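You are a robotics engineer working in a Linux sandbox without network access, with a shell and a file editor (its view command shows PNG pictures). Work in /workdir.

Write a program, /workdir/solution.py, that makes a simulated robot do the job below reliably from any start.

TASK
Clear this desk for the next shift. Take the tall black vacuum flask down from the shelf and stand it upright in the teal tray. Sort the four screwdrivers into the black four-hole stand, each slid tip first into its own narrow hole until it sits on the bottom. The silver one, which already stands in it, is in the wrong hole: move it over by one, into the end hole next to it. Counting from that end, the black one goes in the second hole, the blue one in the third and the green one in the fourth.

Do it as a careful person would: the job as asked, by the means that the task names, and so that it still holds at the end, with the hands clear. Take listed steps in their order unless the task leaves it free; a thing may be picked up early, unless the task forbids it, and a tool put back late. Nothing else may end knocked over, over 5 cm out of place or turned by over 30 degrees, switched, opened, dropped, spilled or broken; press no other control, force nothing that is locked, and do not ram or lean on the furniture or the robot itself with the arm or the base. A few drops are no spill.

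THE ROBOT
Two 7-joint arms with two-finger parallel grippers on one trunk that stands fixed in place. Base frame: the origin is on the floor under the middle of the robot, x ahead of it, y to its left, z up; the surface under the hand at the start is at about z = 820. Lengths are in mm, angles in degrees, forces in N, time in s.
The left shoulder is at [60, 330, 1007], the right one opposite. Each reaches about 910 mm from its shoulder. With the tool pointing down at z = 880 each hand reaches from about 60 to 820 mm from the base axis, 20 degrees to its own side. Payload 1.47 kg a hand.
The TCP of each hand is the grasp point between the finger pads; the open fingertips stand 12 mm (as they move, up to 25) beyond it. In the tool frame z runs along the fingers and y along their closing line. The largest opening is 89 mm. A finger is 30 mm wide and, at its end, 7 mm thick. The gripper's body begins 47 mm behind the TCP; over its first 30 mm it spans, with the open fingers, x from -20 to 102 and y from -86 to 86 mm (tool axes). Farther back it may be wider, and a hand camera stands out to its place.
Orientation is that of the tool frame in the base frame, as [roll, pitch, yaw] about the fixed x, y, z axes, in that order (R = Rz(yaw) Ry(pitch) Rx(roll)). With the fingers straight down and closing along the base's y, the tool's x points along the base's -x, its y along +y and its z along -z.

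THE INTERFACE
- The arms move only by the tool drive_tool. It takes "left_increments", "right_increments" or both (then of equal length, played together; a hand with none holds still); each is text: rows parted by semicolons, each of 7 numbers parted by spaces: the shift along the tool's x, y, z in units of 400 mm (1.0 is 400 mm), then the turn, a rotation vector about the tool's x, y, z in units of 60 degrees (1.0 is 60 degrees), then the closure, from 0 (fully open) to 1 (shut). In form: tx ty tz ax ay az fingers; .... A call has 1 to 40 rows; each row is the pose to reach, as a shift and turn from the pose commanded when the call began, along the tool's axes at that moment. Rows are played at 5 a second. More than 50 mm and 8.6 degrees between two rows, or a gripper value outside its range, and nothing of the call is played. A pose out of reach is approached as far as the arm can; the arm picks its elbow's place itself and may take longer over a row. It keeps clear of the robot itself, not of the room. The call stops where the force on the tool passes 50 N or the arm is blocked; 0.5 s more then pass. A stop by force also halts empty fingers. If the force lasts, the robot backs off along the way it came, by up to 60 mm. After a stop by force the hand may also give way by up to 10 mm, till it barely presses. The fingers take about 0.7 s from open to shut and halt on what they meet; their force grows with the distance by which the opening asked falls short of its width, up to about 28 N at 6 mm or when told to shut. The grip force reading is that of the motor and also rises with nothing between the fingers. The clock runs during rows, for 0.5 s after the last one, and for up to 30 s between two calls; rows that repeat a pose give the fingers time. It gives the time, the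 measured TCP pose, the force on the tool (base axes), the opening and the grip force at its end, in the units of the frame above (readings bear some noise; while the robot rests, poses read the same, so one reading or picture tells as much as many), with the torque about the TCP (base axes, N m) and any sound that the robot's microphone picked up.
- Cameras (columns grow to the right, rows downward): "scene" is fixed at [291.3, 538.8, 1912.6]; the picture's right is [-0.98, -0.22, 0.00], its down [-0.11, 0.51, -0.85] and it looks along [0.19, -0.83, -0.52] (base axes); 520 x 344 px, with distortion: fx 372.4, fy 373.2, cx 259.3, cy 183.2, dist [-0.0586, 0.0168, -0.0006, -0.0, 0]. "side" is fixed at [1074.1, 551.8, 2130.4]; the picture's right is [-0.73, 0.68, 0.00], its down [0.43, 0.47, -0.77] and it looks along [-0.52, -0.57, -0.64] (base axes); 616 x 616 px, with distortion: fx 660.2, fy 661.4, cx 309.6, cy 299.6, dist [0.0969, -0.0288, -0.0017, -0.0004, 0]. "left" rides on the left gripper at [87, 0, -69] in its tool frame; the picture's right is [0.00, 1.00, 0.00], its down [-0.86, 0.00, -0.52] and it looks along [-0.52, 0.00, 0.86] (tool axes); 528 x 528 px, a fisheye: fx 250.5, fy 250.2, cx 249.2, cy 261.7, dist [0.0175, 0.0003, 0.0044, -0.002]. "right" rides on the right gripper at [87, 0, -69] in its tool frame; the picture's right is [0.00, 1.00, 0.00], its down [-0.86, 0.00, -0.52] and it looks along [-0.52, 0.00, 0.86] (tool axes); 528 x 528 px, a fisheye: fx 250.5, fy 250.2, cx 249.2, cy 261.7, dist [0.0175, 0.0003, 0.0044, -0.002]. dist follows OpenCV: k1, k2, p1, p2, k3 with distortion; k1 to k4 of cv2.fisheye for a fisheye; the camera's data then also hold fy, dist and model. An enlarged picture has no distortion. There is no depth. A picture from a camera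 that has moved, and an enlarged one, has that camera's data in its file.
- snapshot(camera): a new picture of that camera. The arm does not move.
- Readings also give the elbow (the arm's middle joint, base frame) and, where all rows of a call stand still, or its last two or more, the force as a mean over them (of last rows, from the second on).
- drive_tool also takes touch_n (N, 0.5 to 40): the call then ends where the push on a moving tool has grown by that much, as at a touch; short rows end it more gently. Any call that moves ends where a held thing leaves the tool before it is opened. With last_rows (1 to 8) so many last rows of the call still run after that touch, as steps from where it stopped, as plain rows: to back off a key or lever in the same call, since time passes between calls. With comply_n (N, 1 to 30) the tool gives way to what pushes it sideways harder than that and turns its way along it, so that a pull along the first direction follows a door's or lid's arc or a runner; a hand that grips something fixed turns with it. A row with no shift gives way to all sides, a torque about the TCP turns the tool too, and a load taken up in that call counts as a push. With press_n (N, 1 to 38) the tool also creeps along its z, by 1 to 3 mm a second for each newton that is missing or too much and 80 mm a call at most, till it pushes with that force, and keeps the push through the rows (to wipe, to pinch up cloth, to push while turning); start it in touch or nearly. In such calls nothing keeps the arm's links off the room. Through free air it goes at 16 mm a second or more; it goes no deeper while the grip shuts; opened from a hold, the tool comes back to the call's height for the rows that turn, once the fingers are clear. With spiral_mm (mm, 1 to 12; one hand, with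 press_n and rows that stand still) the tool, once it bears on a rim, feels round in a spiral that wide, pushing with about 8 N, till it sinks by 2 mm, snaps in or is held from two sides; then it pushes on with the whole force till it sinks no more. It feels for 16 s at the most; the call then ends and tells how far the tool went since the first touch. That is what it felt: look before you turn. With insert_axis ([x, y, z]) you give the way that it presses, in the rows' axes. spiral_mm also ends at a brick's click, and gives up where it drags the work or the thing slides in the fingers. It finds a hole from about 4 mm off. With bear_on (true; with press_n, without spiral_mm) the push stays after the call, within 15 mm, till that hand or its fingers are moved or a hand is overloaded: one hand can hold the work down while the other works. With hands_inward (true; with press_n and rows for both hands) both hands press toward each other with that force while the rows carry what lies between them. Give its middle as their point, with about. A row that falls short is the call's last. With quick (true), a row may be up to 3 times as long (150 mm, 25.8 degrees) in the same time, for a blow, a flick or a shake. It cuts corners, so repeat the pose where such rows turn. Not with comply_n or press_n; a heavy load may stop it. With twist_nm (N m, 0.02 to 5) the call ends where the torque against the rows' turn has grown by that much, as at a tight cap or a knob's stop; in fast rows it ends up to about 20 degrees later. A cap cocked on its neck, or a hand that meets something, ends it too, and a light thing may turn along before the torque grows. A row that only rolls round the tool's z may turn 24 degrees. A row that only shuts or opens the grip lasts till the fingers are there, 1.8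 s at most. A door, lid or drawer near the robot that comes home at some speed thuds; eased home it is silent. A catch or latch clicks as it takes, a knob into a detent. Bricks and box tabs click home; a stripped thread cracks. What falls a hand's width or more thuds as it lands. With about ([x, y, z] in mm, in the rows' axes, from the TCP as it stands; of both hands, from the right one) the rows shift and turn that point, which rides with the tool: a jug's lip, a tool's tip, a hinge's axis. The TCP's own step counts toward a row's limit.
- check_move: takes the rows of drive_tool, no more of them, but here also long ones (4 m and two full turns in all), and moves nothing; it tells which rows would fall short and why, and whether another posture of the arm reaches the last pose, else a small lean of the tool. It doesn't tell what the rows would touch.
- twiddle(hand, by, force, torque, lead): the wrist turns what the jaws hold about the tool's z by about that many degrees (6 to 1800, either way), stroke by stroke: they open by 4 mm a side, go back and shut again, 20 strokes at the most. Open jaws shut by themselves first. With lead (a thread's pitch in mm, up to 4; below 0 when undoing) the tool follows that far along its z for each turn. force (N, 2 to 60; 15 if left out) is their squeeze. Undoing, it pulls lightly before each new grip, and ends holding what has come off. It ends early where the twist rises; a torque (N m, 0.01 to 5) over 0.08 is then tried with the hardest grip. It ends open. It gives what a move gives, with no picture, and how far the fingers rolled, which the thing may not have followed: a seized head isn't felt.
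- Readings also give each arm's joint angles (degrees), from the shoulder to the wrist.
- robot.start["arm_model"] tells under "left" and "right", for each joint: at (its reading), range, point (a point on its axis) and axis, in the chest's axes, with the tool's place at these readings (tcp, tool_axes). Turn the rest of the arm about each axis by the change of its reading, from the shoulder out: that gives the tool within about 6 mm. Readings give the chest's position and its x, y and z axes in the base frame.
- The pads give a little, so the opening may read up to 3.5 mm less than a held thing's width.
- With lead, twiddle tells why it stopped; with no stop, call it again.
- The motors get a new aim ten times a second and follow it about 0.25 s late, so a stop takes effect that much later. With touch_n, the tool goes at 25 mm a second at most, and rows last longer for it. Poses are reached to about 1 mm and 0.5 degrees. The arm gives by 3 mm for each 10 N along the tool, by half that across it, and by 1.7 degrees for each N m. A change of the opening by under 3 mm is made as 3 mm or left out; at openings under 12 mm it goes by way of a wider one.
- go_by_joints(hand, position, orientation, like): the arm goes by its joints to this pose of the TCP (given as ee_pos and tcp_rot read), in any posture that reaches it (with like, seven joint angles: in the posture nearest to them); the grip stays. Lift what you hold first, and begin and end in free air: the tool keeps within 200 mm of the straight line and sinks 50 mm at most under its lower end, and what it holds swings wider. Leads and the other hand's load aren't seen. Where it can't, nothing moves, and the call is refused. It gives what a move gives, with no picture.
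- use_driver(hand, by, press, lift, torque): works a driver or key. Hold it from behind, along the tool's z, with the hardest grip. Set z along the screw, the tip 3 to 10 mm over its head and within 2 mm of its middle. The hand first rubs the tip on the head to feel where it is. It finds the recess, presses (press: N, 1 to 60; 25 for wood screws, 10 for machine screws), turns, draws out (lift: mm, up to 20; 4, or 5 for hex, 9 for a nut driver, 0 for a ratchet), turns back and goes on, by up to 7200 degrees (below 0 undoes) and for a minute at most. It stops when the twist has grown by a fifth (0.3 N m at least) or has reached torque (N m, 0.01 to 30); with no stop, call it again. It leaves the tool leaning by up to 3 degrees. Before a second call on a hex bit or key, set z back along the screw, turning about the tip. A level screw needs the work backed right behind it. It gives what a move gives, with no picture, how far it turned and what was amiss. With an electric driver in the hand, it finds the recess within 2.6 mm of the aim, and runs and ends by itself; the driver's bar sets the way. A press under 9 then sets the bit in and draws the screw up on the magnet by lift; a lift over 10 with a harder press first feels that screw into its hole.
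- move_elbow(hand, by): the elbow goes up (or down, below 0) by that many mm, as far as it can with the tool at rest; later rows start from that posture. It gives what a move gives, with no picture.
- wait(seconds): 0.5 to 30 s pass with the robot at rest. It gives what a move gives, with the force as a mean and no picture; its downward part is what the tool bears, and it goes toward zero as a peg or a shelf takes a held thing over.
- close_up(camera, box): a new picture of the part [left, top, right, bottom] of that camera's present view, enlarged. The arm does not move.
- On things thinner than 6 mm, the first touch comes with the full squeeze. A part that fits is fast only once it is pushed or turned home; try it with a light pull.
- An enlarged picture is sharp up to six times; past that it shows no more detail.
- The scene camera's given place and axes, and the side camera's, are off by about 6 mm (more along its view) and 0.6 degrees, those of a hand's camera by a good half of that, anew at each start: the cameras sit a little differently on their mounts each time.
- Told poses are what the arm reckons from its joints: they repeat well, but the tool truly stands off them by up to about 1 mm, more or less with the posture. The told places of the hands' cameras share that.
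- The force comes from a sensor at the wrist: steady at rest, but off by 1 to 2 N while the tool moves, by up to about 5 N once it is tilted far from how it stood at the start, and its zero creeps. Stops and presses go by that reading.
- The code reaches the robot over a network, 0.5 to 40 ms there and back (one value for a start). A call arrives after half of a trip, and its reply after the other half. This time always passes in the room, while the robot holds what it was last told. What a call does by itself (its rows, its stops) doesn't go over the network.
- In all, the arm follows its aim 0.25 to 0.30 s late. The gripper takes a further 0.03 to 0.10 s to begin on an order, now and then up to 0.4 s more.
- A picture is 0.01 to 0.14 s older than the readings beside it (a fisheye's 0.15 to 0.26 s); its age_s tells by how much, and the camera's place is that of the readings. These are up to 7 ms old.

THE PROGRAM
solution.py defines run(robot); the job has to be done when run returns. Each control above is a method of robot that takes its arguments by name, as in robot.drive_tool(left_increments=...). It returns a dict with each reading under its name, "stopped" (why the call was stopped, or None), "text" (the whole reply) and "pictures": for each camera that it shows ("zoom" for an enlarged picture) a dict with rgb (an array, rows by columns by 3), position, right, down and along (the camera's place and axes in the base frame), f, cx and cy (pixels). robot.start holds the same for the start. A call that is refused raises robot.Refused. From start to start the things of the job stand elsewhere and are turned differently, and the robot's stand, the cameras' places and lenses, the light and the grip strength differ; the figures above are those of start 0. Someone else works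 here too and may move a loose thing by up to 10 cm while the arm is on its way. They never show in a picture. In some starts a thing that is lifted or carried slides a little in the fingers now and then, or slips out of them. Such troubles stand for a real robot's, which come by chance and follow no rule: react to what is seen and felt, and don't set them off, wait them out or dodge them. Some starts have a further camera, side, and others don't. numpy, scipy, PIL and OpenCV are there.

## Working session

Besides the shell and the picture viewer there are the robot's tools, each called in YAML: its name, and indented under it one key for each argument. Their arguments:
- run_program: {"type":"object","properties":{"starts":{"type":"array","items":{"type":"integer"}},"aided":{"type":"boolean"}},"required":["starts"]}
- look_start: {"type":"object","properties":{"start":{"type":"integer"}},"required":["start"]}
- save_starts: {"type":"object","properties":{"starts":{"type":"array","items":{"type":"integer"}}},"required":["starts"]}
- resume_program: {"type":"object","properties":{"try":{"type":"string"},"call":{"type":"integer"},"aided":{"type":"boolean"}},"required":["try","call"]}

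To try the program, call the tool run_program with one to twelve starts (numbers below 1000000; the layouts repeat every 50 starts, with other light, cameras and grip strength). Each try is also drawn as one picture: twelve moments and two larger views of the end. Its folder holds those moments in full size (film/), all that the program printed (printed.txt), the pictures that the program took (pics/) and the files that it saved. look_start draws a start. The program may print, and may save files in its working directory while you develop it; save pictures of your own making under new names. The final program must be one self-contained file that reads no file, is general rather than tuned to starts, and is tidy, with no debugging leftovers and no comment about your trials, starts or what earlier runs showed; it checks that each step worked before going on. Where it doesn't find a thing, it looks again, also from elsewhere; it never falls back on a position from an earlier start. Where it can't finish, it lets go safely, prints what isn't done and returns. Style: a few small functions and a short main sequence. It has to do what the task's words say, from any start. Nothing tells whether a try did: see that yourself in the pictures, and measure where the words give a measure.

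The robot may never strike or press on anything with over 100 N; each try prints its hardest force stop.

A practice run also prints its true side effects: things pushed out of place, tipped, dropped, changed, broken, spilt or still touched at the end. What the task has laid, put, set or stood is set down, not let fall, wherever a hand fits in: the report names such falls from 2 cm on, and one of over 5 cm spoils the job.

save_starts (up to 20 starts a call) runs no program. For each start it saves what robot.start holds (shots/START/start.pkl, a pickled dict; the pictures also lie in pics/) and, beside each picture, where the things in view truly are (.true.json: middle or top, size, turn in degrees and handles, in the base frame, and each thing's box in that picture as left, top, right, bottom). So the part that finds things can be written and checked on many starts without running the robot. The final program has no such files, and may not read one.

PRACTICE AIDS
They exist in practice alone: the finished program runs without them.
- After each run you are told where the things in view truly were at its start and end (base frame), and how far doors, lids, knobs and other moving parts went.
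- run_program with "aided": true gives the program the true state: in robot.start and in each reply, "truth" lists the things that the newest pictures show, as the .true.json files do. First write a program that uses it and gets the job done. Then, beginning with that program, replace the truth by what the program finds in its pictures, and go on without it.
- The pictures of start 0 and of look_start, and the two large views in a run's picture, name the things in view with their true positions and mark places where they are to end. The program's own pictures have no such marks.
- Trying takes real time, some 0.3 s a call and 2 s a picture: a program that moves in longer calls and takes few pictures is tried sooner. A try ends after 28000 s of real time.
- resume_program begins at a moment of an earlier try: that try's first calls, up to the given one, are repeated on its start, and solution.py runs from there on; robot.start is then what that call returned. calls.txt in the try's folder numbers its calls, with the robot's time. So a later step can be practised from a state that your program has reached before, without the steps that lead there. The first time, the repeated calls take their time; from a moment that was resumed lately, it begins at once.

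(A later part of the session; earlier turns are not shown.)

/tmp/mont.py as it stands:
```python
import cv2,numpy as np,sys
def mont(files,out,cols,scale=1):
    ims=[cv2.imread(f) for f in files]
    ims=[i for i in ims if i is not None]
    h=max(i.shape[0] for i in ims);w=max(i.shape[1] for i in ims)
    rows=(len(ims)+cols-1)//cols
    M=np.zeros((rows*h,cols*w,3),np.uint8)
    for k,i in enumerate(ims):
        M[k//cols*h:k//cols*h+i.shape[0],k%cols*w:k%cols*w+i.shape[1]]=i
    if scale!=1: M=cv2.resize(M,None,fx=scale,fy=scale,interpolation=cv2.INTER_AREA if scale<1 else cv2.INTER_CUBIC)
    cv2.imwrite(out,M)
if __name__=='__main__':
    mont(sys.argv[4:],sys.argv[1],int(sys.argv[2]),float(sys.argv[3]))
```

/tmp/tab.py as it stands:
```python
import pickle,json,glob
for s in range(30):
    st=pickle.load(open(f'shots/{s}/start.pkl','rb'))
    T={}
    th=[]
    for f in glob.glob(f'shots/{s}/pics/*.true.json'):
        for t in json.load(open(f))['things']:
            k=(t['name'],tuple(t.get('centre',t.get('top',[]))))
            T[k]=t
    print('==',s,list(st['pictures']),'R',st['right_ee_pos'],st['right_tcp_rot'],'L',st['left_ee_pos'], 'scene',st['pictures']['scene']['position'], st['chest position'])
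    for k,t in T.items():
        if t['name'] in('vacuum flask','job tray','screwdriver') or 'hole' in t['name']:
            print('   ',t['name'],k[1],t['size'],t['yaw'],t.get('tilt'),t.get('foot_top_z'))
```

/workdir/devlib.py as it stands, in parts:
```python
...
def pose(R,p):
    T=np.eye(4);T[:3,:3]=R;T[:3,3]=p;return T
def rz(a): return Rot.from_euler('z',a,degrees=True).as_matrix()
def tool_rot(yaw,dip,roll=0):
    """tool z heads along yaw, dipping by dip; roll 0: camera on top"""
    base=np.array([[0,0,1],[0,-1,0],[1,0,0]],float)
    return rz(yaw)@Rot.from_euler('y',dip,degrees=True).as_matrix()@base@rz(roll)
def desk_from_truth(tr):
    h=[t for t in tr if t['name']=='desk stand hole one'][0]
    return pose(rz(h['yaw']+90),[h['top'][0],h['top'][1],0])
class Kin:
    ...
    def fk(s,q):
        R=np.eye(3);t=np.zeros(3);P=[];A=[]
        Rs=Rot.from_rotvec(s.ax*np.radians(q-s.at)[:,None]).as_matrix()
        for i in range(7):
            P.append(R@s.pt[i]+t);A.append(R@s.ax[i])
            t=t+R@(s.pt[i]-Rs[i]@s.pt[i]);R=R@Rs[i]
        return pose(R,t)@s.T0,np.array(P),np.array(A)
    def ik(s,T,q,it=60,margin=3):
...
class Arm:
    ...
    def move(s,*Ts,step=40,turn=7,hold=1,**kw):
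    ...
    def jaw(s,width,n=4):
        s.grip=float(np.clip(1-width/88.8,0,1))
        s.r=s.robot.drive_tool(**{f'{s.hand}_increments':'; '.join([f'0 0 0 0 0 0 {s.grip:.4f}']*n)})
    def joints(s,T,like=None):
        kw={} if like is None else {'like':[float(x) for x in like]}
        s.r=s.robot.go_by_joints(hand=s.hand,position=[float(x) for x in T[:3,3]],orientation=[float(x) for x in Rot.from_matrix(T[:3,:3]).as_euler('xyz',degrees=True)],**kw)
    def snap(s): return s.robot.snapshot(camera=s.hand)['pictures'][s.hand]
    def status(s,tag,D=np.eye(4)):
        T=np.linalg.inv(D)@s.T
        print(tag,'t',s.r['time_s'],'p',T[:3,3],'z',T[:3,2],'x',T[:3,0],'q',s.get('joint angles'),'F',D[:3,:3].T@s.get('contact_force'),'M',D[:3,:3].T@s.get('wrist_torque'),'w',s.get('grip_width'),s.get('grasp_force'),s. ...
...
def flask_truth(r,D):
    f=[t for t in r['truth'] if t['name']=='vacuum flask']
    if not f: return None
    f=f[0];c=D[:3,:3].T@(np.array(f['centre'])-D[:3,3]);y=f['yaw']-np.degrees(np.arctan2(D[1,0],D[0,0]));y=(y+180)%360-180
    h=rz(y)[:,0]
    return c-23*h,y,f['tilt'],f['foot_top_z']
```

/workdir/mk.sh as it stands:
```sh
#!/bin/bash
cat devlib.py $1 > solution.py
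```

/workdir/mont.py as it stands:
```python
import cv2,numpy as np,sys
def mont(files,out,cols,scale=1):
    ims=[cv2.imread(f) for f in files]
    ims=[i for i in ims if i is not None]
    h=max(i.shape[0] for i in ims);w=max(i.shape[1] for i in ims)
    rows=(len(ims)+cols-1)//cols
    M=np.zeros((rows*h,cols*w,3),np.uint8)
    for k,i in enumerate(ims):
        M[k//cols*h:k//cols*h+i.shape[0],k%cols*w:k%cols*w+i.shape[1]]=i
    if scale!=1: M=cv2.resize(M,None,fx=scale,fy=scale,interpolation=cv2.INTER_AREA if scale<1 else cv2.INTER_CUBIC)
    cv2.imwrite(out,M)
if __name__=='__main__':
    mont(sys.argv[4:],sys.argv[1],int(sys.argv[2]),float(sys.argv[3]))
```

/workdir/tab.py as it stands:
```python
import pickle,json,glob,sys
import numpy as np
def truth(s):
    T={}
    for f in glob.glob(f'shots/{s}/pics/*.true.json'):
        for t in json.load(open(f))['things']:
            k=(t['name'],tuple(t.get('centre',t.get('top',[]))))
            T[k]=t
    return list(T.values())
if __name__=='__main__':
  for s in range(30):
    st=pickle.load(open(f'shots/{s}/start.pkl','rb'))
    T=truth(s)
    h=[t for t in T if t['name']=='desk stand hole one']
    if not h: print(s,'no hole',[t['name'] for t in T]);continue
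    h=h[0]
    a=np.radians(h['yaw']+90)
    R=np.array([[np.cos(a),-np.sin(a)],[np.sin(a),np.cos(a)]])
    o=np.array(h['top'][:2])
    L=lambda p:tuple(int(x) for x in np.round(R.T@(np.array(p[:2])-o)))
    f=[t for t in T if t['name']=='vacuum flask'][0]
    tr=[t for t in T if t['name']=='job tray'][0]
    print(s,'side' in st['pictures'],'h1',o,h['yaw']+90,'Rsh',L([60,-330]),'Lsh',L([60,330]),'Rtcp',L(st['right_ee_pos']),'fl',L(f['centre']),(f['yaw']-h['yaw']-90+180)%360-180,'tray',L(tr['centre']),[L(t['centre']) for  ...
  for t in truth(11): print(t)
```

run_program:
  starts: [0]
  aided: true

```text
start 0: the program ran to its end; ended at 39 s after 21 calls; force stops 0; side effects: none; picture: runs/006_start0/film.png
truly, at the start (base frame, mm): vacuum flask middle [585.0, -622.0, 1416.0], turned 31.0 degrees; job tray middle [771.0, -346.0, 836.0], turned -135.0 degrees; screwdriver middle [622.0, -471.0, 890.0], turned -135.0 degrees; desk stand hole one top [640.0, -449.0, 828.0], turned -135.0 degrees; screwdriver middle [473.0, -515.0, 826.0], turned -135.0 degrees; desk stand hole two top [619.0, -470.0, 828.0], turned -135.0 degrees; screwdriver middle [437.0, -550.0, 826.0], turned -135.0 degrees; desk stand hole three top [598.0, -491.0, 828.0], turned -135.0 degrees; screwdriver middle [402.0, -586.0, 826.0], turned -135.0 degrees; desk stand hole four top [576.0, -513.0, 828.0], turned -135.0 degrees; light bar wall switch middle [398.0, -879.0, 1067.0], turned to 12.0 degrees (shut -12.0, open 12.0); solder reel middle [226.0, -1117.0, 1353.0], turned -135.0 degrees; ceramic fuse middle [64.0, -771.0, 824.0], turned -115.0 degrees; solder reel middle [226.0, -1117.0, 1379.0], turned -95.0 degrees; lithium cell middle [230.0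, -930.0, 852.0], turned -135.0 degrees; contact plate middle [106.0, -884.0, 832.0], turned -135.0 degrees
truly, at the end (base frame, mm): vacuum flask middle [579.0, -639.0, 1416.0], turned 67.0 degrees; job tray middle [771.0, -346.0, 836.0], turned -135.0 degrees; screwdriver middle [622.0, -471.0, 890.0], turned -135.0 degrees; desk stand hole one top [640.0, -449.0, 828.0], turned -135.0 degrees; screwdriver middle [473.0, -515.0, 826.0], turned -135.0 degrees; desk stand hole two top [619.0, -470.0, 828.0], turned -135.0 degrees; screwdriver middle [437.0, -550.0, 826.0], turned -135.0 degrees; desk stand hole three top [598.0, -491.0, 828.0], turned -135.0 degrees; screwdriver middle [402.0, -586.0, 826.0], turned -135.0 degrees; desk stand hole four top [576.0, -513.0, 828.0], turned -135.0 degrees; shelf power supply output button middle [611.0, -459.0, 1378.0], slid to -0.0 (shut 0.0, open 3.0); shelf power supply middle [713.0, -521.0, 1390.0], turned -135.0 degrees; shelf power supply voltage dial middle [645.0, -415.0, 1374.0], turned to 120.0 degrees (shut 0.0, open 240.0); shelf power supply power switch middle [659.0, -410.0, 1335.0], turned to 12.0 degrees (shut -12.0, open 12.0); bagged screen middle [744.0, -537.0, 1475.0], turned -139.0 degrees; bagged screen middle [740.0, -527.0, 1484.0], turned -132.0 degrees
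truly, parts that move: light bar wall switch turns from -12 (shut) to 12 (open) degrees: 12 at the start, 12 to 12 on the way, 12 at the end; shelf power supply output button slides from 0 (shut) to 3 (open) mm: -0 at the start, -0 to -0 on the way, -0 at the end; shelf power supply voltage dial turns from 0 (shut) to 240 (open) degrees: 120 at the start, 120 to 120 on the way, 120 at the end; shelf power supply power switch turns from -12 (shut) to 12 (open) degrees: 12 at the start, 12 to 12 on the way, 12 at the end
flask (array([ 100.57, -183.83, 1416.  ]), np.float64(63.0), 0, [1310.0, 1522.0])
STOP stopped in row 8 (right hand): the held thing left the tool; the commanded pose is now the measured one
shift t 16.5 p [  36.06 -246.07 1413.1 ] z [ 1.   -0.01  0.  ] x [-0.   -0.01  1.  ] q [  -9.6  -10.7   -5.7   91.5  103.9  -31.4 -107.1] F [-8.91 -2.83 -1.  ] M [ 0.01 -0.04 -0.01] w 0.0 23.3 stopped in row 8 (right hand): the held thing left the tool; the commanded pose is now the measured one
    flask (array([  99.85, -214.2 , 1416.  ]), np.float64(101.0), 0, [1310.0, 1522.0])
turn t 18.7 p [  52.82 -256.61 1408.9 ] z [ 0.86  0.51 -0.  ] x [0. 0. 1.] q [  65.9  -44.6  -52.2   76.5  121.5  -37.1 -167.8] F [-0.14 -0.   -0.3 ] M [ 0.04 -0.05 -0.02] w 0.0 22.7 None
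    flask (array([  99.5 , -199.36, 1416.  ]), np.float64(113.0), 0, [1310.0, 1522.0])
lift t 20.4 p [  48.79 -260.36 1420.3 ] z [0.87 0.5  0.  ] x [-0. -0.  1.] q [  69.2  -47.   -48.6   75.8  113.3  -41.3 -163.6] F [-0.14 -0.14 -0.3 ] M [ 0.03 -0.07  0.01] w 0.0 22.4 None
    flask (array([  99.5 , -199.36, 1416.  ]), np.float64(113.0), 0, [1310.0, 1522.0])
wait t 23.9 p [  48.86 -260.29 1420.2 ] z [0.87 0.5  0.  ] x [-0. -0.  1.] q [  69.2  -47.   -48.6   75.8  113.3  -41.3 -163.6] F [-0.07 -0.07 -0.4 ] M [ 0.03 -0.07  0.02] w 0.0 22.9 None
    flask (array([  99.5 , -199.36, 1416.  ]), np.float64(113.0), 0, [1310.0, 1522.0])
wait t 34.4 p [  48.86 -260.29 1420.2 ] z [0.87 0.5  0.  ] x [-0. -0.  1.] q [  69.2  -47.   -48.6   75.8  113.3  -41.3 -163.6] F [-0.14 -0.   -0.3 ] M [ 0.03 -0.06 -0.01] w 0.0 22.5 None
    flask (array([  99.5 , -199.36, 1416.  ]), np.float64(113.0), 0, [1310.0, 1522.0])
down t 36.0 p [  48.93 -259.65 1409.9 ] z [ 0.87  0.5  -0.  ] x [0. 0. 1.] q [  67.4  -47.7  -48.5   78.9  112.9  -40.1 -162.3] F [-0.28  0.14 -0.3 ] M [ 0.03 -0.06 -0.04] w 0.0 22.6 None
    flask (array([  99.5 , -199.36, 1416.  ]), np.float64(113.0), 0, [1310.0, 1522.0])
open t 37.9 p [  49.   -259.72 1409.9 ] z [ 0.87  0.5  -0.  ] x [0. 0. 1.] q [  67.4  -47.6  -48.5   78.9  112.9  -40.1 -162.2] F [-0.21 -0.07 -0.2 ] M [ 0.02 -0.05  0.  ] w 88.8 0.0 None
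    flask (array([  99.83, -198.81, 1416.  ]), np.float64(112.0), 0, [1310.0, 1522.0])
back t 39.0 p [  -8.63 -293.59 1410.3 ] z [ 0.86  0.5  -0.  ] x [0. 0. 1.] q [  56.2  -53.3  -38.    88.3  114.5  -43.5 -161.3] F [-0.42 -0.   -0.2 ] M [ 0.02 -0.06 -0.03] w 88.8 0.2 None
    flask (array([  99.83, -198.81, 1416.  ]), np.float64(112.0), 0, [1310.0, 1522.0])
```

```bash
cd /workdir; cat $(ls -d runs/* | tail -1)/printed.txt | sed 's/z \[.*q \[[^]]*\]//'
```

```text
pre t 6.5 p [  18.03 -182.08 1409.6 ]  F [ 0.21  0.35 -0.6 ] M [ 0.01 -0.1  -0.03] w 88.8 0.0 None
    flask (array([  76.24, -176.89, 1416.  ]), np.float64(68.0), 0, [1310.0, 1522.0])
touch t 8.7 p [  44.05 -183.35 1410.5 ]  F [-1.2   2.19  0.6 ] M [ 0.01 -0.11  0.08] w 88.8 0.4 None
    flask (array([  81.5 , -179.94, 1416.  ]), np.float64(65.0), 0, [1310.0, 1522.0])
shut t 10.7 p [  34.86 -183.49 1412.3 ]  F [-23.55  -0.92  -0.4 ] M [-0.06 -0.   -0.03] w 47.2 26.7 None
    flask (array([ 100.57, -183.83, 1416.  ]), np.float64(63.0), 0, [1310.0, 1522.0])
wait t 14.2 p [  34.65 -183.42 1412.3 ]  F [-22.7  -1.2  -0.5] M [-0.08 -0.01  0.03] w 46.9 26.1 None
    flask (array([ 100.57, -183.83, 1416.  ]), np.float64(63.0), 0, [1310.0, 1522.0])
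STOP stopped in row 8 (right hand): the held thing left the tool; the commanded pose is now the measured one
shift t 16.5 p [  36.06 -246.07 1413.1 ]  F [-8.91 -2.83 -1.  ] M [ 0.01 -0.04 -0.01] w 0.0 23.3 stopped in row 8 (right hand): the held thing left the tool; the commanded pose is now the measured one
    flask (array([  99.85, -214.2 , 1416.  ]), np.float64(101.0), 0, [1310.0, 1522.0])
turn t 18.7 p [  52.82 -256.61 1408.9 ]  F [-0.14 -0.   -0.3 ] M [ 0.04 -0.05 -0.02] w 0.0 22.7 None
    flask (array([  99.5 , -199.36, 1416.  ]), np.float64(113.0), 0, [1310.0, 1522.0])
lift t 20.4 p [  48.79 -260.36 1420.3 ]  F [-0.14 -0.14 -0.3 ] M [ 0.03 -0.07  0.01] w 0.0 22.4 None
    flask (array([  99.5 , -199.36, 1416.  ]), np.float64(113.0), 0, [1310.0, 1522.0])
wait t 23.9 p [  48.86 -260.29 1420.2 ]  F [-0.07 -0.07 -0.4 ] M [ 0.03 -0.07  0.02] w 0.0 22.9 None
    flask (array([  99.5 , -199.36, 1416.  ]), np.float64(113.0), 0, [1310.0, 1522.0])
wait t 34.4 p [  48.86 -260.29 1420.2 ]  F [-0.14 -0.   -0.3 ] M [ 0.03 -0.06 -0.01] w 0.0 22.5 None
    flask (array([  99.5 , -199.36, 1416.  ]), np.float64(113.0), 0, [1310.0, 1522.0])
down t 36.0 p [  48.93 -259.65 1409.9 ]  F [-0.28  0.14 -0.3 ] M [ 0.03 -0.06 -0.04] w 0.0 22.6 None
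    flask (array([  99.5 , -199.36, 1416.  ]), np.float64(113.0), 0, [1310.0, 1522.0])
open t 37.9 p [  49.   -259.72 1409.9 ]  F [-0.21 -0.07 -0.2 ] M [ 0.02 -0.05  0.  ] w 88.8 0.0 None
    flask (array([  99.83, -198.81, 1416.  ]), np.float64(112.0), 0, [1310.0, 1522.0])
back t 39.0 p [  -8.63 -293.59 1410.3 ]  F [-0.42 -0.   -0.2 ] M [ 0.02 -0.06 -0.03] w 88.8 0.2 None
    flask (array([  99.83, -198.81, 1416.  ]), np.float64(112.0), 0, [1310.0, 1522.0])
```

```bash
cd /workdir; cat >> devlib.py <<'E'
import warnings; warnings.filterwarnings('ignore')
def drivers_truth(r,D):
    return [((D[:3,:3].T@(np.array(t['centre'])-D[:3,3])).round(),t['tilt'],t['foot_top_z']) for t in r['truth'] if t['name'].startswith('screwdriver')]
E
cat > e1.py <<'E'
def run(robot):
    D=desk_from_truth(robot.start['truth']);a=Arm(robot,'right');pics=[]
    T=D@pose(tool_rot(0,0),[-80,-255,1448]);q=a.kin.ik(T,[-10,-21,-9,93,118,-30,-125])
    a.joints(T,q);a.snap()
    def st(tag):
        a.status(tag,D);print('    flask',flask_truth(a.r,D))
    st('look')
    c,y,_,_=flask_truth(a.r,D);c[2]=1448;b=c+88*rz(y)[:,0]
    R=tool_rot(y+90,0)
    a.jaw(32)
    a.move(D@pose(R,b-R[:,2]*70));st('pre');a.snap()
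    c,y,_,_=flask_truth(a.r,D);c[2]=1448;b=c+88*rz(y)[:,0]
    R=tool_rot(y+90,0)
    a.move(D@pose(R,b-R[:,2]*70));st('pre')
    g=b-R[:,2]*8
    a.move(D@pose(R,g),step=10);st('in');a.snap()
    a.jaw(0);st('shut');a.snap()
    a.move(D@pose(R,g+[0,0,15]),step=4);st('lift');a.snap()
    a.r=robot.wait(seconds=3);st('wait');robot.close_up(camera='scene',box=[60,40,220,180])
    a.move(D@pose(R,[-80,g[1],1463]),step=20);st('out')
    a.move(D@pose(R,[-80,g[1],1150]),step=20);st('down');a.snap()
    R=tool_rot(20,0);t=np.array([-15,165,831+138])+88*R[:,1]
    a.move(D@pose(R,t+[-90,0,100]),step=20);st('over');a.snap()
    a.move(D@pose(R,t+[-90,0,28]),step=20);st('over')
    a.move(D@pose(R,t+[0,0,28]),step=20);st('over');a.snap()
    a.move(D@pose(R,t+[0,0,-10]),step=2,touch_n=5);st('set');a.snap()
    a.r=robot.wait(seconds=1);st('wait')
    a.jaw(32);st('open')
    T=np.linalg.inv(D)@a.T
    a.move(D@pose(R,T[:3,3]-R[:,2]*90),step=20);st('back');a.snap()
E
./mk.sh e1.py
```

```text
(no output)
```

run_program:
  starts: [8]
  aided: true

```text
start 8: the program ran to its end; ended at 45 s after 28 calls; force stops 1, the hardest at 52 N; side effects: none; picture: runs/007_start8/film.png
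truly, at the start (base frame, mm): vacuum flask middle [463.0, -611.0, 1416.0], turned -135.0 degrees; job tray middle [665.0, -311.0, 836.0], turned -135.0 degrees; screwdriver middle [516.0, -435.0, 890.0], turned -135.0 degrees; desk stand hole one top [534.0, -414.0, 828.0], turned -135.0 degrees; screwdriver middle [366.0, -480.0, 826.0], turned -135.0 degrees; desk stand hole two top [513.0, -435.0, 828.0], turned -135.0 degrees; screwdriver middle [331.0, -515.0, 826.0], turned -135.0 degrees; desk stand hole three top [491.0, -456.0, 828.0], turned -135.0 degrees; screwdriver middle [296.0, -550.0, 826.0], turned -135.0 degrees; desk stand hole four top [470.0, -477.0, 828.0], turned -135.0 degrees; light bar wall switch middle [292.0, -844.0, 1067.0], turned to 12.0 degrees (shut -12.0, open 12.0); solder reel middle [120.0, -1082.0, 1353.0], turned -135.0 degrees; solder reel middle [120.0, -1082.0, 1379.0], turned -95.0 degrees; lithium cell middle [124.0, -894.0, 852.0], turned -135.0 degrees; solder reel middle [74.0, -1128.0, 1353.0], turned -125.0 degrees
truly, at the end (base frame, mm): vacuum flask middle [636.0, -315.0, 934.0], turned -116.0 degrees; job tray middle [665.0, -311.0, 836.0], turned -135.0 degrees; screwdriver middle [516.0, -435.0, 890.0], turned -135.0 degrees; desk stand hole one top [534.0, -414.0, 828.0], turned -135.0 degrees; screwdriver middle [366.0, -480.0, 826.0], turned -135.0 degrees; desk stand hole two top [513.0, -435.0, 828.0], turned -135.0 degrees; screwdriver middle [331.0, -515.0, 826.0], turned -135.0 degrees; desk stand hole three top [491.0, -456.0, 828.0], turned -135.0 degrees; screwdriver middle [296.0, -550.0, 826.0], turned -135.0 degrees; desk stand hole four top [470.0, -477.0, 828.0], turned -135.0 degrees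; screwdriver stand middle [502.0, -445.0, 857.0], turned -135.0 degrees; hot air wand cord middle [637.0, -340.0, 1198.0]; silicone mat middle [801.0, -228.0, 822.0], turned -135.0 degrees; stereo microscope cord middle [872.0, -345.0, 835.0]; shelf power supply power switch middle [553.0, -374.0, 1335.0], turned to 12.0 degrees (shut -12.0, open 12.0); stereo microscope plug middle [890.0, -424.0, 905.0], turned -135.0 degrees
truly, parts that move: light bar wall switch turns from -12 (shut) to 12 (open) degrees: 12 at the start, 12 to 12 on the way, 12 at the end; shelf power supply output button slides from 0 (shut) to 3 (open) mm: -0 at the start, -0 to -0 on the way, -0 at the end; shelf power supply voltage dial turns from 0 (shut) to 240 (open) degrees: 120 at the start, 120 to 120 on the way, 120 at the end; shelf power supply power switch turns from -12 (shut) to 12 (open) degrees: 12 at the start, 12 to 12 on the way, 12 at the end; wide rework station iron switch turns from -12 (shut) to 12 (open) degrees: -12 at the start, -12 to -12 on the way, -12 at the end; stereo microscope focus knob turns from 0 (shut) to 240 (open) degrees: 0 at the start, 0 to 0 on the way, 0 at the end; stereo microscope ring light switch turns from -12 (shut) to 12 (open) degrees: -12 at the start, -12 to -12 on the way, -12 at the end
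25.0, 1538.0])
down t 26.5 p [ -80.33 -254.56 1150.  ] z [ 1. -0. -0.] x [0. 0. 1.] q [-75.5 -75.3  -2.3 180.8 -68.3 -33.6  61.5] F [-0.28  2.12 -7.2 ] M [-0.47 -0.14 -0.32] w 16.1 27.4 None
    flask (array([ -73.54, -170.75, 1120.  ]), np.float64(-90.0), 1, [1013.0, 1227.0])
over t 31.4 p [ -75.17   82.52 1070.5 ] z [0.94 0.34 0.  ] x [-0.  0.  1.] q [-78.5 -99.2  66.  156.3 -45.7 -34.9 121.9] F [-1.2   2.47 -6.7 ] M [-0.4  -0.24 -0.42] w 16.1 27.3 None
    flask (array([ -96.25,  163.74, 1040.  ]), np.float64(-70.0), 1, [933.0, 1148.0])
over t 33.1 p [-74.25  82.73 997.3 ] z [0.94 0.35 0.  ] x [-0. -0.  1.] q [ -73.7 -104.8   82.9  160.2  -28.9  -32.4  121.6] F [-1.48  2.47 -6.5 ] M [-0.42 -0.22 -0.42] w 16.1 27.6 None
    flask (array([-96.25, 163.74, 968.  ]), np.float64(-70.0), 1, [860.0, 1075.0])
over t 34.8 p [ 15.06  81.95 997.  ] z [0.94 0.35 0.  ] x [0. 0. 1.] q [ -96.7 -101.5   86.3  151.   -10.2  -43.5  107.3] F [-1.63  2.47 -6.6 ] M [-0.41 -0.23 -0.42] w 16.1 27.5 None
    flask (array([ -6.45, 163.03, 967.  ]), np.float64(-70.0), 1, [860.0, 1074.0])
STOP stopped in row 21 (right hand): the force on the tool changed by as much as was asked; the commanded pose now lies on the row's line, as far along as the tool got
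set t 39.6 p [ 15.34  81.95 963.2 ] z [ 0.94  0.34 -0.  ] x [ 0.01 -0.01  1.  ] q [ -95.1 -101.4   94.1  150.8   -0.3  -40.9  102.9] F [-0.85  2.69 -3.9 ] M [-0.26 -0.13 -0.44] w 16.1 28.1 stopped in row 21 (right hand): the force on the tool changed by as much as was asked; the commanded pose now lies on the row's line, as far along as the tool got
    flask (array([ -5.75, 163.74, 934.  ]), np.float64(-70.0), 0, [828.0, 1040.0])
wait t 41.2 p [ 15.27  81.88 963.3 ] z [ 0.94  0.34 -0.  ] x [ 0.01 -0.01  1.  ] q [ -95.1 -101.4   94.2  150.8   -0.3  -40.9  103. ] F [-1.48  3.04 -4.8 ] M [-0.25 -0.11 -0.45] w 16.1 27.8 None
    flask (array([ -5.75, 163.74, 934.  ]), np.float64(-70.0), 0, [828.0, 1040.0])
open t 42.8 p [ 15.27  81.88 963.3 ] z [ 0.94  0.34 -0.  ] x [ 0.01 -0.01  1.  ] q [ -95.1 -101.4   94.2  150.8   -0.3  -40.9  102.9] F [-1.41  2.55 -0.8 ] M [ 0.06 -0.11 -0.42] w 32.4 0.0 None
    flask (array([ -5.37, 163.88, 934.  ]), np.float64(-71.0), 0, [828.0, 1040.0])
back t 44.5 p [-69.65  50.7  963.2 ] z [0.94 0.34 0.  ] x [-0.  0.  1.] q [-72.4 -98.9  98.7 166.1   0.7 -33.9 101.9] F [-1.13  2.4  -0.7 ] M [ 0.05 -0.11 -0.41] w 32.4 0.1 None
    flask (array([ -5.37, 163.88, 934.  ]), np.float64(-71.0), 0, [828.0, 1040.0])
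```

```bash
cd /workdir; d=$(ls -d runs/* | tail -1); cat $d/printed.txt | sed 's/z \[.*x \[[^]]*\]//' | head -20;  python3 mont.py v/a.png 4 0.8 $(ls $d/pics/*.png | tail -n +5)
```

```text
look t 1.4 p [ -24.04 -445.19 1239.5 ]  q [-50.8 -11.5 -18.3  84.6   1.8  99.5 106.3] F [-2.26  0.28  0.  ] M [-0.03 -0.14 -0.14] w 84.7 0.0 stopped (right hand): the force on the tool passed its limit at 52 N (the readings are from after the stop); the commanded pose is now the measured one
    flask (array([  89.1, -166.5, 1416. ]), np.float64(-90.0), 0, [1310.0, 1522.0])
pre t 8.2 p [  19.37 -254.42 1447.9 ]  q [-21.5 -44.6 -14.3 122.1 -54.7  16.2  43.5] F [-0.14  1.7  -1.3 ] M [ 0.02 -0.21 -0.26] w 31.9 0.0 None
    flask (array([  89.1, -166.5, 1416. ]), np.float64(-90.0), 0, [1310.0, 1522.0])
pre t 9.2 p [  19.16 -254.49 1447.9 ]  q [-21.7 -44.6 -14.3 122.2 -55.1  15.9  43.5] F [-0.07  1.77 -1.3 ] M [ 0.01 -0.2  -0.26] w 31.9 0.1 None
    flask (array([  89.1, -166.5, 1416. ]), np.float64(-90.0), 0, [1310.0, 1522.0])
in t 11.4 p [  81.6  -254.28 1448.2 ]  q [-23.1 -32.7 -17.  115.  -55.4   9.1  46.1] F [ 0.14  2.12 -1.1 ] M [ 0.01 -0.17 -0.32] w 31.9 0.1 None
    flask (array([  89.1, -166.5, 1416. ]), np.float64(-90.0), 0, [1310.0, 1522.0])
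shut t 13.8 p [  81.6  -254.98 1447.6 ]  q [-22.7 -32.8 -17.3 115.1 -55.4   9.4  45.3] F [-0.21  2.05 -1.7 ] M [-0.41 -0.13 -0.3 ] w 16.1 28.0 None
    flask (array([  89.1 , -170.75, 1417.  ]), np.float64(-90.0), 1, [1310.0, 1524.0])
lift t 15.5 p [  80.75 -253.99 1464.6 ]  q [-20.6 -32.3 -17.7 112.3 -53.1  11.6  43.5] F [ 0.28  1.7  -7.2 ] M [-0.45 -0.16 -0.29] w 16.1 27.5 None
    flask (array([  88.39, -170.04, 1435.  ]), np.float64(-90.0), 0, [1329.0, 1542.0])
wait t 19.1 p [  80.54 -253.64 1464.6 ]  q [-20.7 -32.3 -17.6 112.3 -53.1  11.7  43.7] F [ 0.07  1.91 -7.2 ] M [-0.45 -0.16 -0.3 ] w 16.1 27.9 None
    flask (array([  87.68, -169.33, 1435.  ]), np.float64(-90.0), 0, [1329.0, 1542.0])
out t 22.5 p [ -79.27 -255.48 1461.6 ]  q [-17.6 -61.   -8.6 127.  -49.8  30.3  37.6] F [ 0.14  2.12 -7.2 ] M [-0.47 -0.16 -0.31] w 16.1 28.1 None
    flask (array([ -73.23, -171.46, 1431.  ]), np.float64(-89.0), 0, [1325.0, 1538.0])
down t 26.5 p [ -80.33 -254.56 1150.  ]  q [-75.5 -75.3  -2.3 180.8 -68.3 -33.6  61.5] F [-0.28  2.12 -7.2 ] M [-0.47 -0.14 -0.32] w 16.1 27.4 None
    flask (array([ -73.54, -170.75, 1120.  ]), np.float64(-90.0), 1, [1013.0, 1227.0])
over t 31.4 p [ -75.17   82.52 1070.5 ]  q [-78.5 -99.2  66.  156.3 -45.7 -34.9 121.9] F [-1.2   2.47 -6.7 ] M [-0.4  -0.24 -0.42] w 16.1 27.3 None
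    flask (array([ -96.25,  163.74, 1040.  ]), np.float64(-70.0), 1, [933.0, 1148.0])
```

View /workdir/v/a.png

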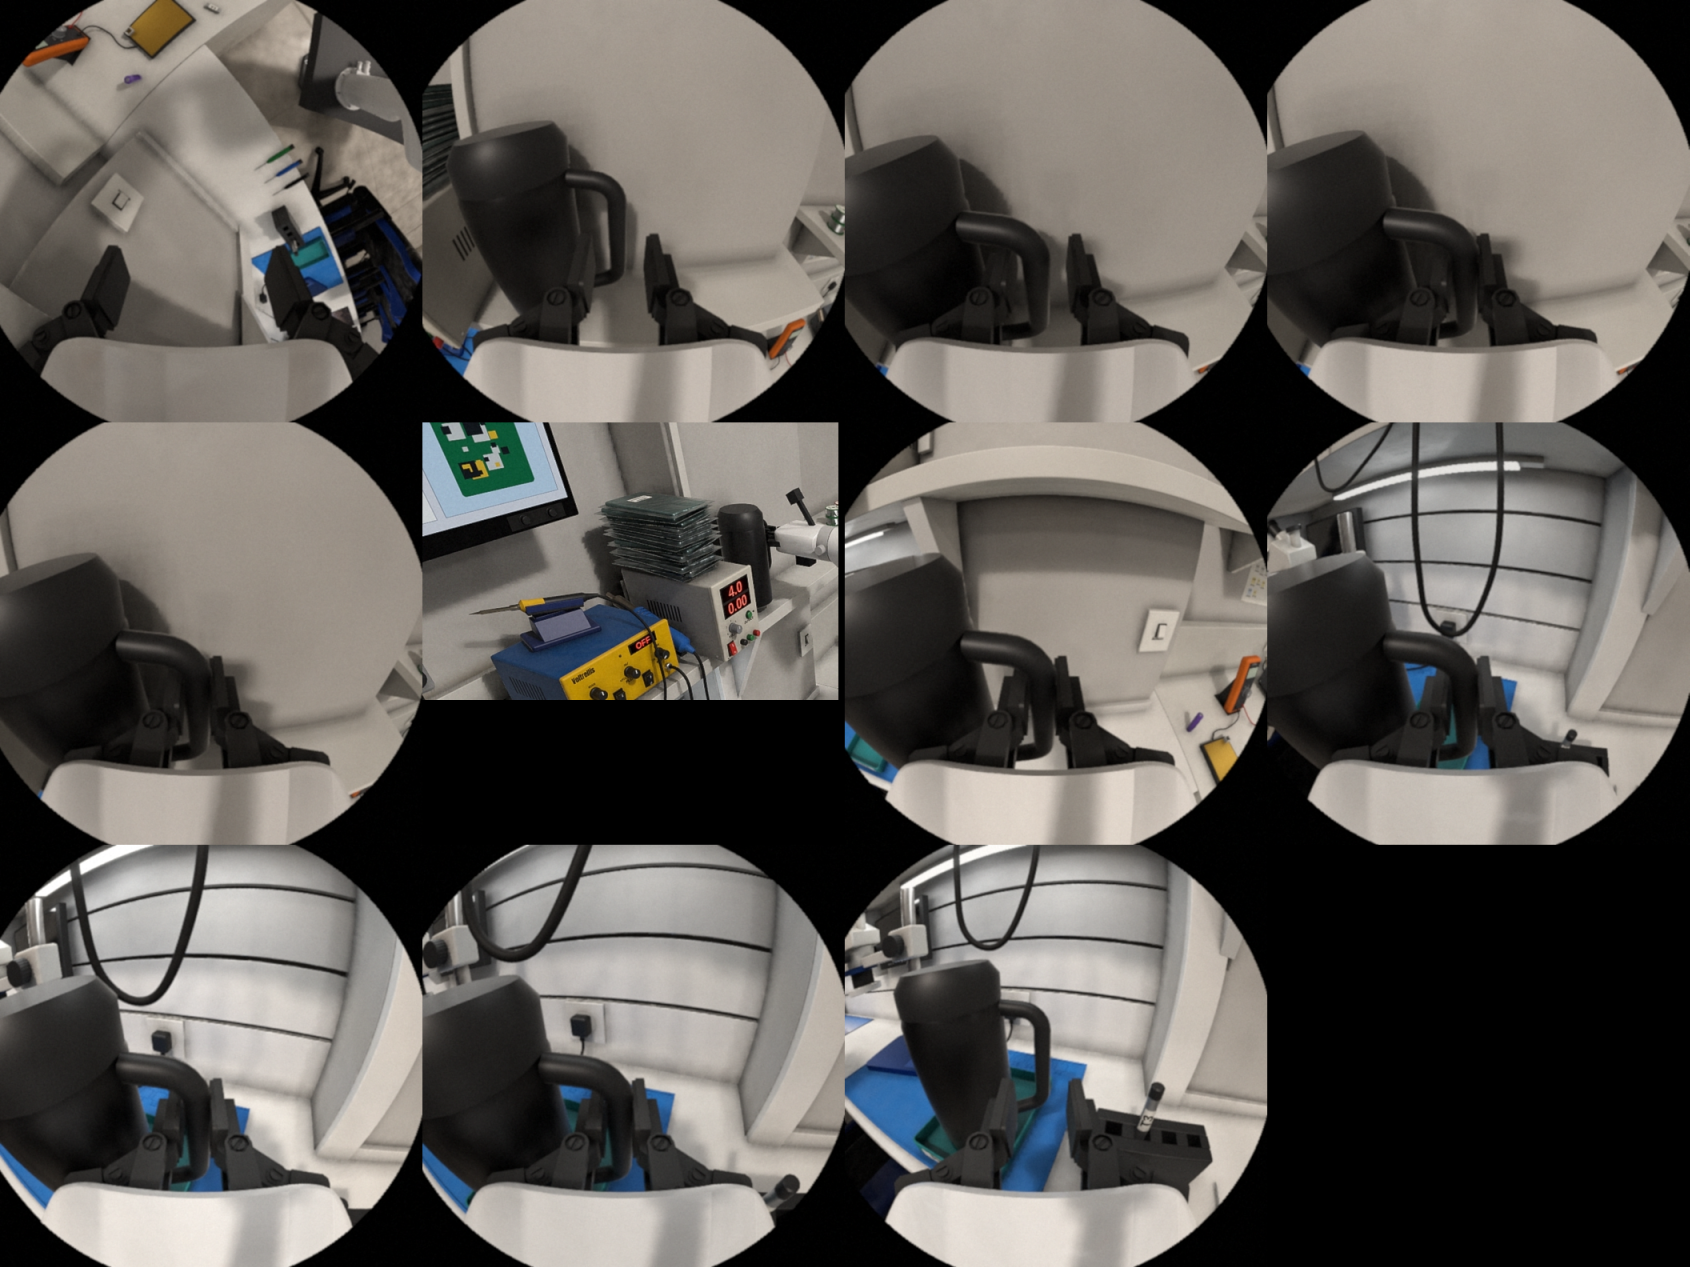

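```bash
cd /workdir; cat > /tmp/t.py <<'E'
import sys,re;sys.path.insert(0,'/workdir')
from devlib import *
from tab import truth
def seq(run):
    out=[]
    for l in open(f'/workdir/runs/{run}/printed.txt'):
        m=re.search(r' q \[([^]]*)\]',l)
        if m: out.append(np.array(m.group(1).split(),float))
    return out
for run,s in (('004_start0',0),('005_start0',0),('006_start0',0),('007_start8',8)):
    st=pickle.load(open(f'/workdir/shots/{s}/start.pkl','rb'));K=Kin(st,'right')
    Q=seq(run)
    for q0,q1 in zip(Q,Q[1:]):
        if abs(q0-q1).max()<8: continue
        a=K.fk(q0)[0];b=K.fk(q1)[0];q=q0
        rv=Rot.from_matrix(a[:3,:3].T@b[:3,:3]).as_rotvec();d=b[:3,3]-a[:3,3];n=40
        for k in range(1,n+1):
            q2=K.ik(pose(a[:3,:3]@Rot.from_rotvec(rv*k/n).as_matrix(),a[:3,3]+d*k/n),q,margin=0)
            if q2 is None: break
            q=q2
        print(q0.round(),'->',q1.round(),'err',(q-q1).round(),'elb',np.linalg.norm(K.fk(q)[1][3]-K.fk(q1)[1][3]).round(), 'fail' if q2 is None else '')
E
python3 /tmp/t.py
```

```text
[-52.  -7. -18.  80.  -2. 107. 110.] -> [   6.  -44.   -5.  108.  109.  -50. -124.] err [ -19.  -18.  -10.   23. -171.   77.  168.] elb 110.0 
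[   6.  -44.   -5.  108.  109.  -50. -124.] -> [  57.  -50.  -29.   71.  127.  -68. -175.] err [ 0. -0.  0.  0. -0. -0.  0.] elb 0.0 
[  57.  -50.  -29.   71.  127.  -68. -175.] -> [  21.  -24.   -8.  100.   95.  -59. -105.] err [-7.  0.  4. -0.  3.  3. -0.] elb 13.0 
[  21.  -24.   -8.  100.   95.  -59. -105.] -> [  21.   -5.   -8.   84.   96.  -59. -104.] err [ 0. -0. -0.  0. -0. -0.  0.] elb 0.0 
[  21.   -5.   -8.   84.   96.  -59. -104.] -> [  18.    9.  -10.   45.  114.  -62. -131.] err [-0. -0.  0.  0. -0.  0.  0.] elb 1.0 
[  18.    9.  -10.   45.  114.  -62. -131.] -> [ 25. -25.  -6. 141.  61. -65. -55.] err [-1.  0.  1.  0.  0.  0.  0.] elb 3.0 
[ 25. -25.  -6. 141.  61. -65. -55.] -> [ 25. -15.  -7. 156.  59. -69. -34.] err [ 2. -0. -2. -0. -0. -0. -0.] elb 2.0 
[ 25. -15.  -7. 156.  59. -69. -34.] -> [ 26.  -3.  -6. 145.  41. -60. -24.] err [ 1. -0. -1. -0.  0. -0. -0.] elb 0.0 
[ 26.  -3.  -6. 145.  41. -60. -24.] -> [ 24.  17. -12. 144.  18. -71.  -2.] err [-3. -0.  3. -0.  0. -0. -1.] elb 4.0 
[ 24.  17. -12. 144.  18. -71.  -2.] -> [ 27. -11.  -8. 154.  80. -46. -43.] err [ 1. -0. -1.  0. -0. -0.  0.] elb 1.0 
[ 27. -11.  -8. 154.  80. -46. -43.] -> [ 22. -11. -13. 169.  68. -51. -24.] err [ 1. -0. -1. -0.  0. -0. -0.] elb 1.0 
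[ 22. -11. -13. 169.  68. -51. -24.] -> [ 13. -35. -13. 170.  69. -66. -45.] err [-1.  0.  1.  0.  0.  0.  0.] elb 2.0 
[-12.  -1.  28. 118.  66. -86. -59.] -> [  -4.   16.   31.   37.  100.  -78. -133.] err [-0. -0.  1.  0. -0.  0.  0.] elb 1.0 
[  -4.   16.   31.   37.  100.  -78. -133.] -> [-15. -18.  30. 158.  59. -60. -27.] err [-0. -0.  0.  0. -0.  0.  0.] elb 0.0 
[-15. -18.  30. 158.  59. -60. -27.] -> [  5.  33.  28. 118.  60. -88. -36.] err [-5.  2.  6. -0. -2. -3. -2.] elb 15.0 
[  5.  33.  28. 118.  60. -88. -36.] -> [ -1.  30.  22. 140.  64. -84. -16.] err [-5.  1.  5. -0. -1. -2. -1.] elb 13.0 
[ -1.  30.  22. 140.  64. -84. -16.] -> [-20.  15.  29. 103. 126. -49. -96.] err [-1.  0.  1.  0. -0. -0.  0.] elb 1.0 
[-20.  15.  29. 103. 126. -49. -96.] -> [ -30.   -9.   17.  138.  142.  -26. -116.] err [-0. -0.  0.  0.  0.  0.  0.] elb 0.0 
[ -10.  -11.   -6.   92.  104.  -31. -107.] -> [  66.  -45.  -52.   76.  122.  -37. -168.] err [-2.  2. -2. -1.  6.  2. -4.] elb 9.0 
[  66.  -45.  -52.   76.  122.  -37. -168.] -> [  69.  -47.  -49.   76.  113.  -41. -164.] err [-3.  3. -3. -1.  8.  3. -4.] elb 15.0 
[  67.  -48.  -48.   79.  113.  -40. -162.] -> [  56.  -53.  -38.   88.  114.  -44. -161.] err [-0.  0. -0. -0.  1.  0. -0.] elb 2.0 
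[-51. -12. -18.  85.   2. 100. 106.] -> [-22. -45. -14. 122. -55.  16.  44.] err [ 0. -0. -0. -0. -0.  0.  0.] elb 1.0 
[-22. -45. -14. 122. -55.  16.  44.] -> [-23. -33. -17. 115. -55.   9.  46.] err [ 0. -0. -0. -0. -0.  0.  0.] elb 1.0 
[-21. -32. -18. 112. -53.  12.  44.] -> [-18. -61.  -9. 127. -50.  30.  38.] err [-1.  0.  0.  0.  1. -0. -0.] elb 2.0 
[-18. -61.  -9. 127. -50.  30.  38.] -> [-76. -75.  -2. 181. -68. -34.  62.] err [10. -2. -4.  0.  3.  9. -6.] elb 50.0 fail
[-76. -75.  -2. 181. -68. -34.  62.] -> [-78. -99.  66. 156. -46. -35. 122.] err [  3.  24. -68.  24. -23.   1. -60.] elb 166.0 fail
[-78. -99.  66. 156. -46. -35. 122.] -> [ -74. -105.   83.  160.  -29.  -32.  122.] err [-1. -4. -2. -1. -7. -2.  8.] elb 20.0 
[ -74. -105.   83.  160.  -29.  -32.  122.] -> [ -97. -102.   86.  151.  -10.  -44.  107.] err [-1. -8. -4. -1. -9. -2. 13.] elb 37.0 
[ -97. -102.   86.  151.  -10.  -44.  107.] -> [ -95. -101.   94.  151.   -0.  -41.  103.] err [ 0. -4. -2. -0. -6. -0.  7.] elb 19.0 
[ -95. -101.   94.  151.   -0.  -41.  103.] -> [-72. -99.  99. 166.   1. -34. 102.] err [ 0. -1. -0.  0. -1. -0.  1.] elb 3.0 
```

```bash
cd /workdir; head -3 runs/004_start0/printed.txt | cut -c1-200; grep -h '^\[' runs/004_start0/printed.txt; python3 - <<'E'
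from devlib import *
from tab import truth
seen={}
for s in range(30):
    T=truth(s);D=desk_from_truth(T)
    st=pickle.load(open(f'shots/{s}/start.pkl','rb'))
    print(s,(D[:3,:3].T@(st['pictures']['side']['position']-D[:3,3])).round(),end='; ')
    for t in T:
        if 'size' in t and 'centre' in t and t['name'] not in('screwdriver','vacuum flask','job tray'):
            c=D[:3,:3].T@(np.array(t['centre'])-D[:3,3])
            seen.setdefault((t['name'],tuple(np.round(c/40).astype(int))),(c.round(),t['size'],t['yaw']-round(np.degrees(np.arctan2(D[1,0],D[0,0])))))
print()
for k,v in sorted(seen.items()):
    if k[0] not in('bagged screen','solder reel'):print(k[0],v)
E
python3 mont.py v/a.png 3 1 shots/{11,13,23,28,27,3}/pics/000_side.png shots/{11,27,28}/pics/000_scene.png
```

```text
start t 0.0 p [-136.4  -505.65 1229.2 ] z [ 0. -0. -1.] x [-0.71 -0.71 -0.  ] q [-51.6  -7.  -17.6  80.   -2.2 106.6 110.2] F [0. 0. 0.] M [0. 0. 0.] w 88.8 0.1 None
[   3.03  -43.75   -4.76  107.76  111.41  -48.84 -125.39]
[   3.03  -43.75   -4.76  107.76  111.41  -48.84 -125.39]
0 [-401. 1015. 2130.]; 1 [ -60.  802. 2334.]; 2 [-1199.  1069.  2328.]; 3 [-853. 1233. 2317.]; 4 [-1088.  1236.  2223.]; 5 [ -825. -1032.  1948.]; 6 [-855. 1330. 2257.]; 7 [-1025.  1204.  2309.]; 8 [-880. 1281. 2267.]; 9 [-1110.  1179.  2275.]; 10 [-225.  956. 2204.]; 11 [-525. -823. 1846.]; 12 [  42.  799. 2304.]; 13 [-773. 1185. 2159.]; 14 [-1106.  1249.  2195.]; 15 [-1256.  1105.  2240.]; 16 [-1061.  1257.  2216.]; 17 [-235.  922. 2244.]; 18 [-1199.  1142.  2258.]; 19 [ -24.  577. 2053.]; 20 [-158.  683. 1981.]; 21 [-234.  654. 2026.]; 22 [-151.  684. 1970.]; 23 [-917. 1038. 2261.]; 24 [-206.  940. 2221.]; 25 [  64. -644. 2084.]; 26 [ -52. -677. 2109.]; 27 [-1189.   708.  2023.]; 28 [-620.  480. 2319.];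 29 [-114.  537. 2084.]; 
ceramic fuse (array([-180., -635.,  824.]), [30.0, 9.0, 9.0], -70.0)
contact plate (array([ -70., -685.,  832.]), [100.0, 130.0, 24.0], -90.0)
lithium cell (array([  50., -630.,  852.]), [18.0, 18.0, 65.0], -90.0)
```

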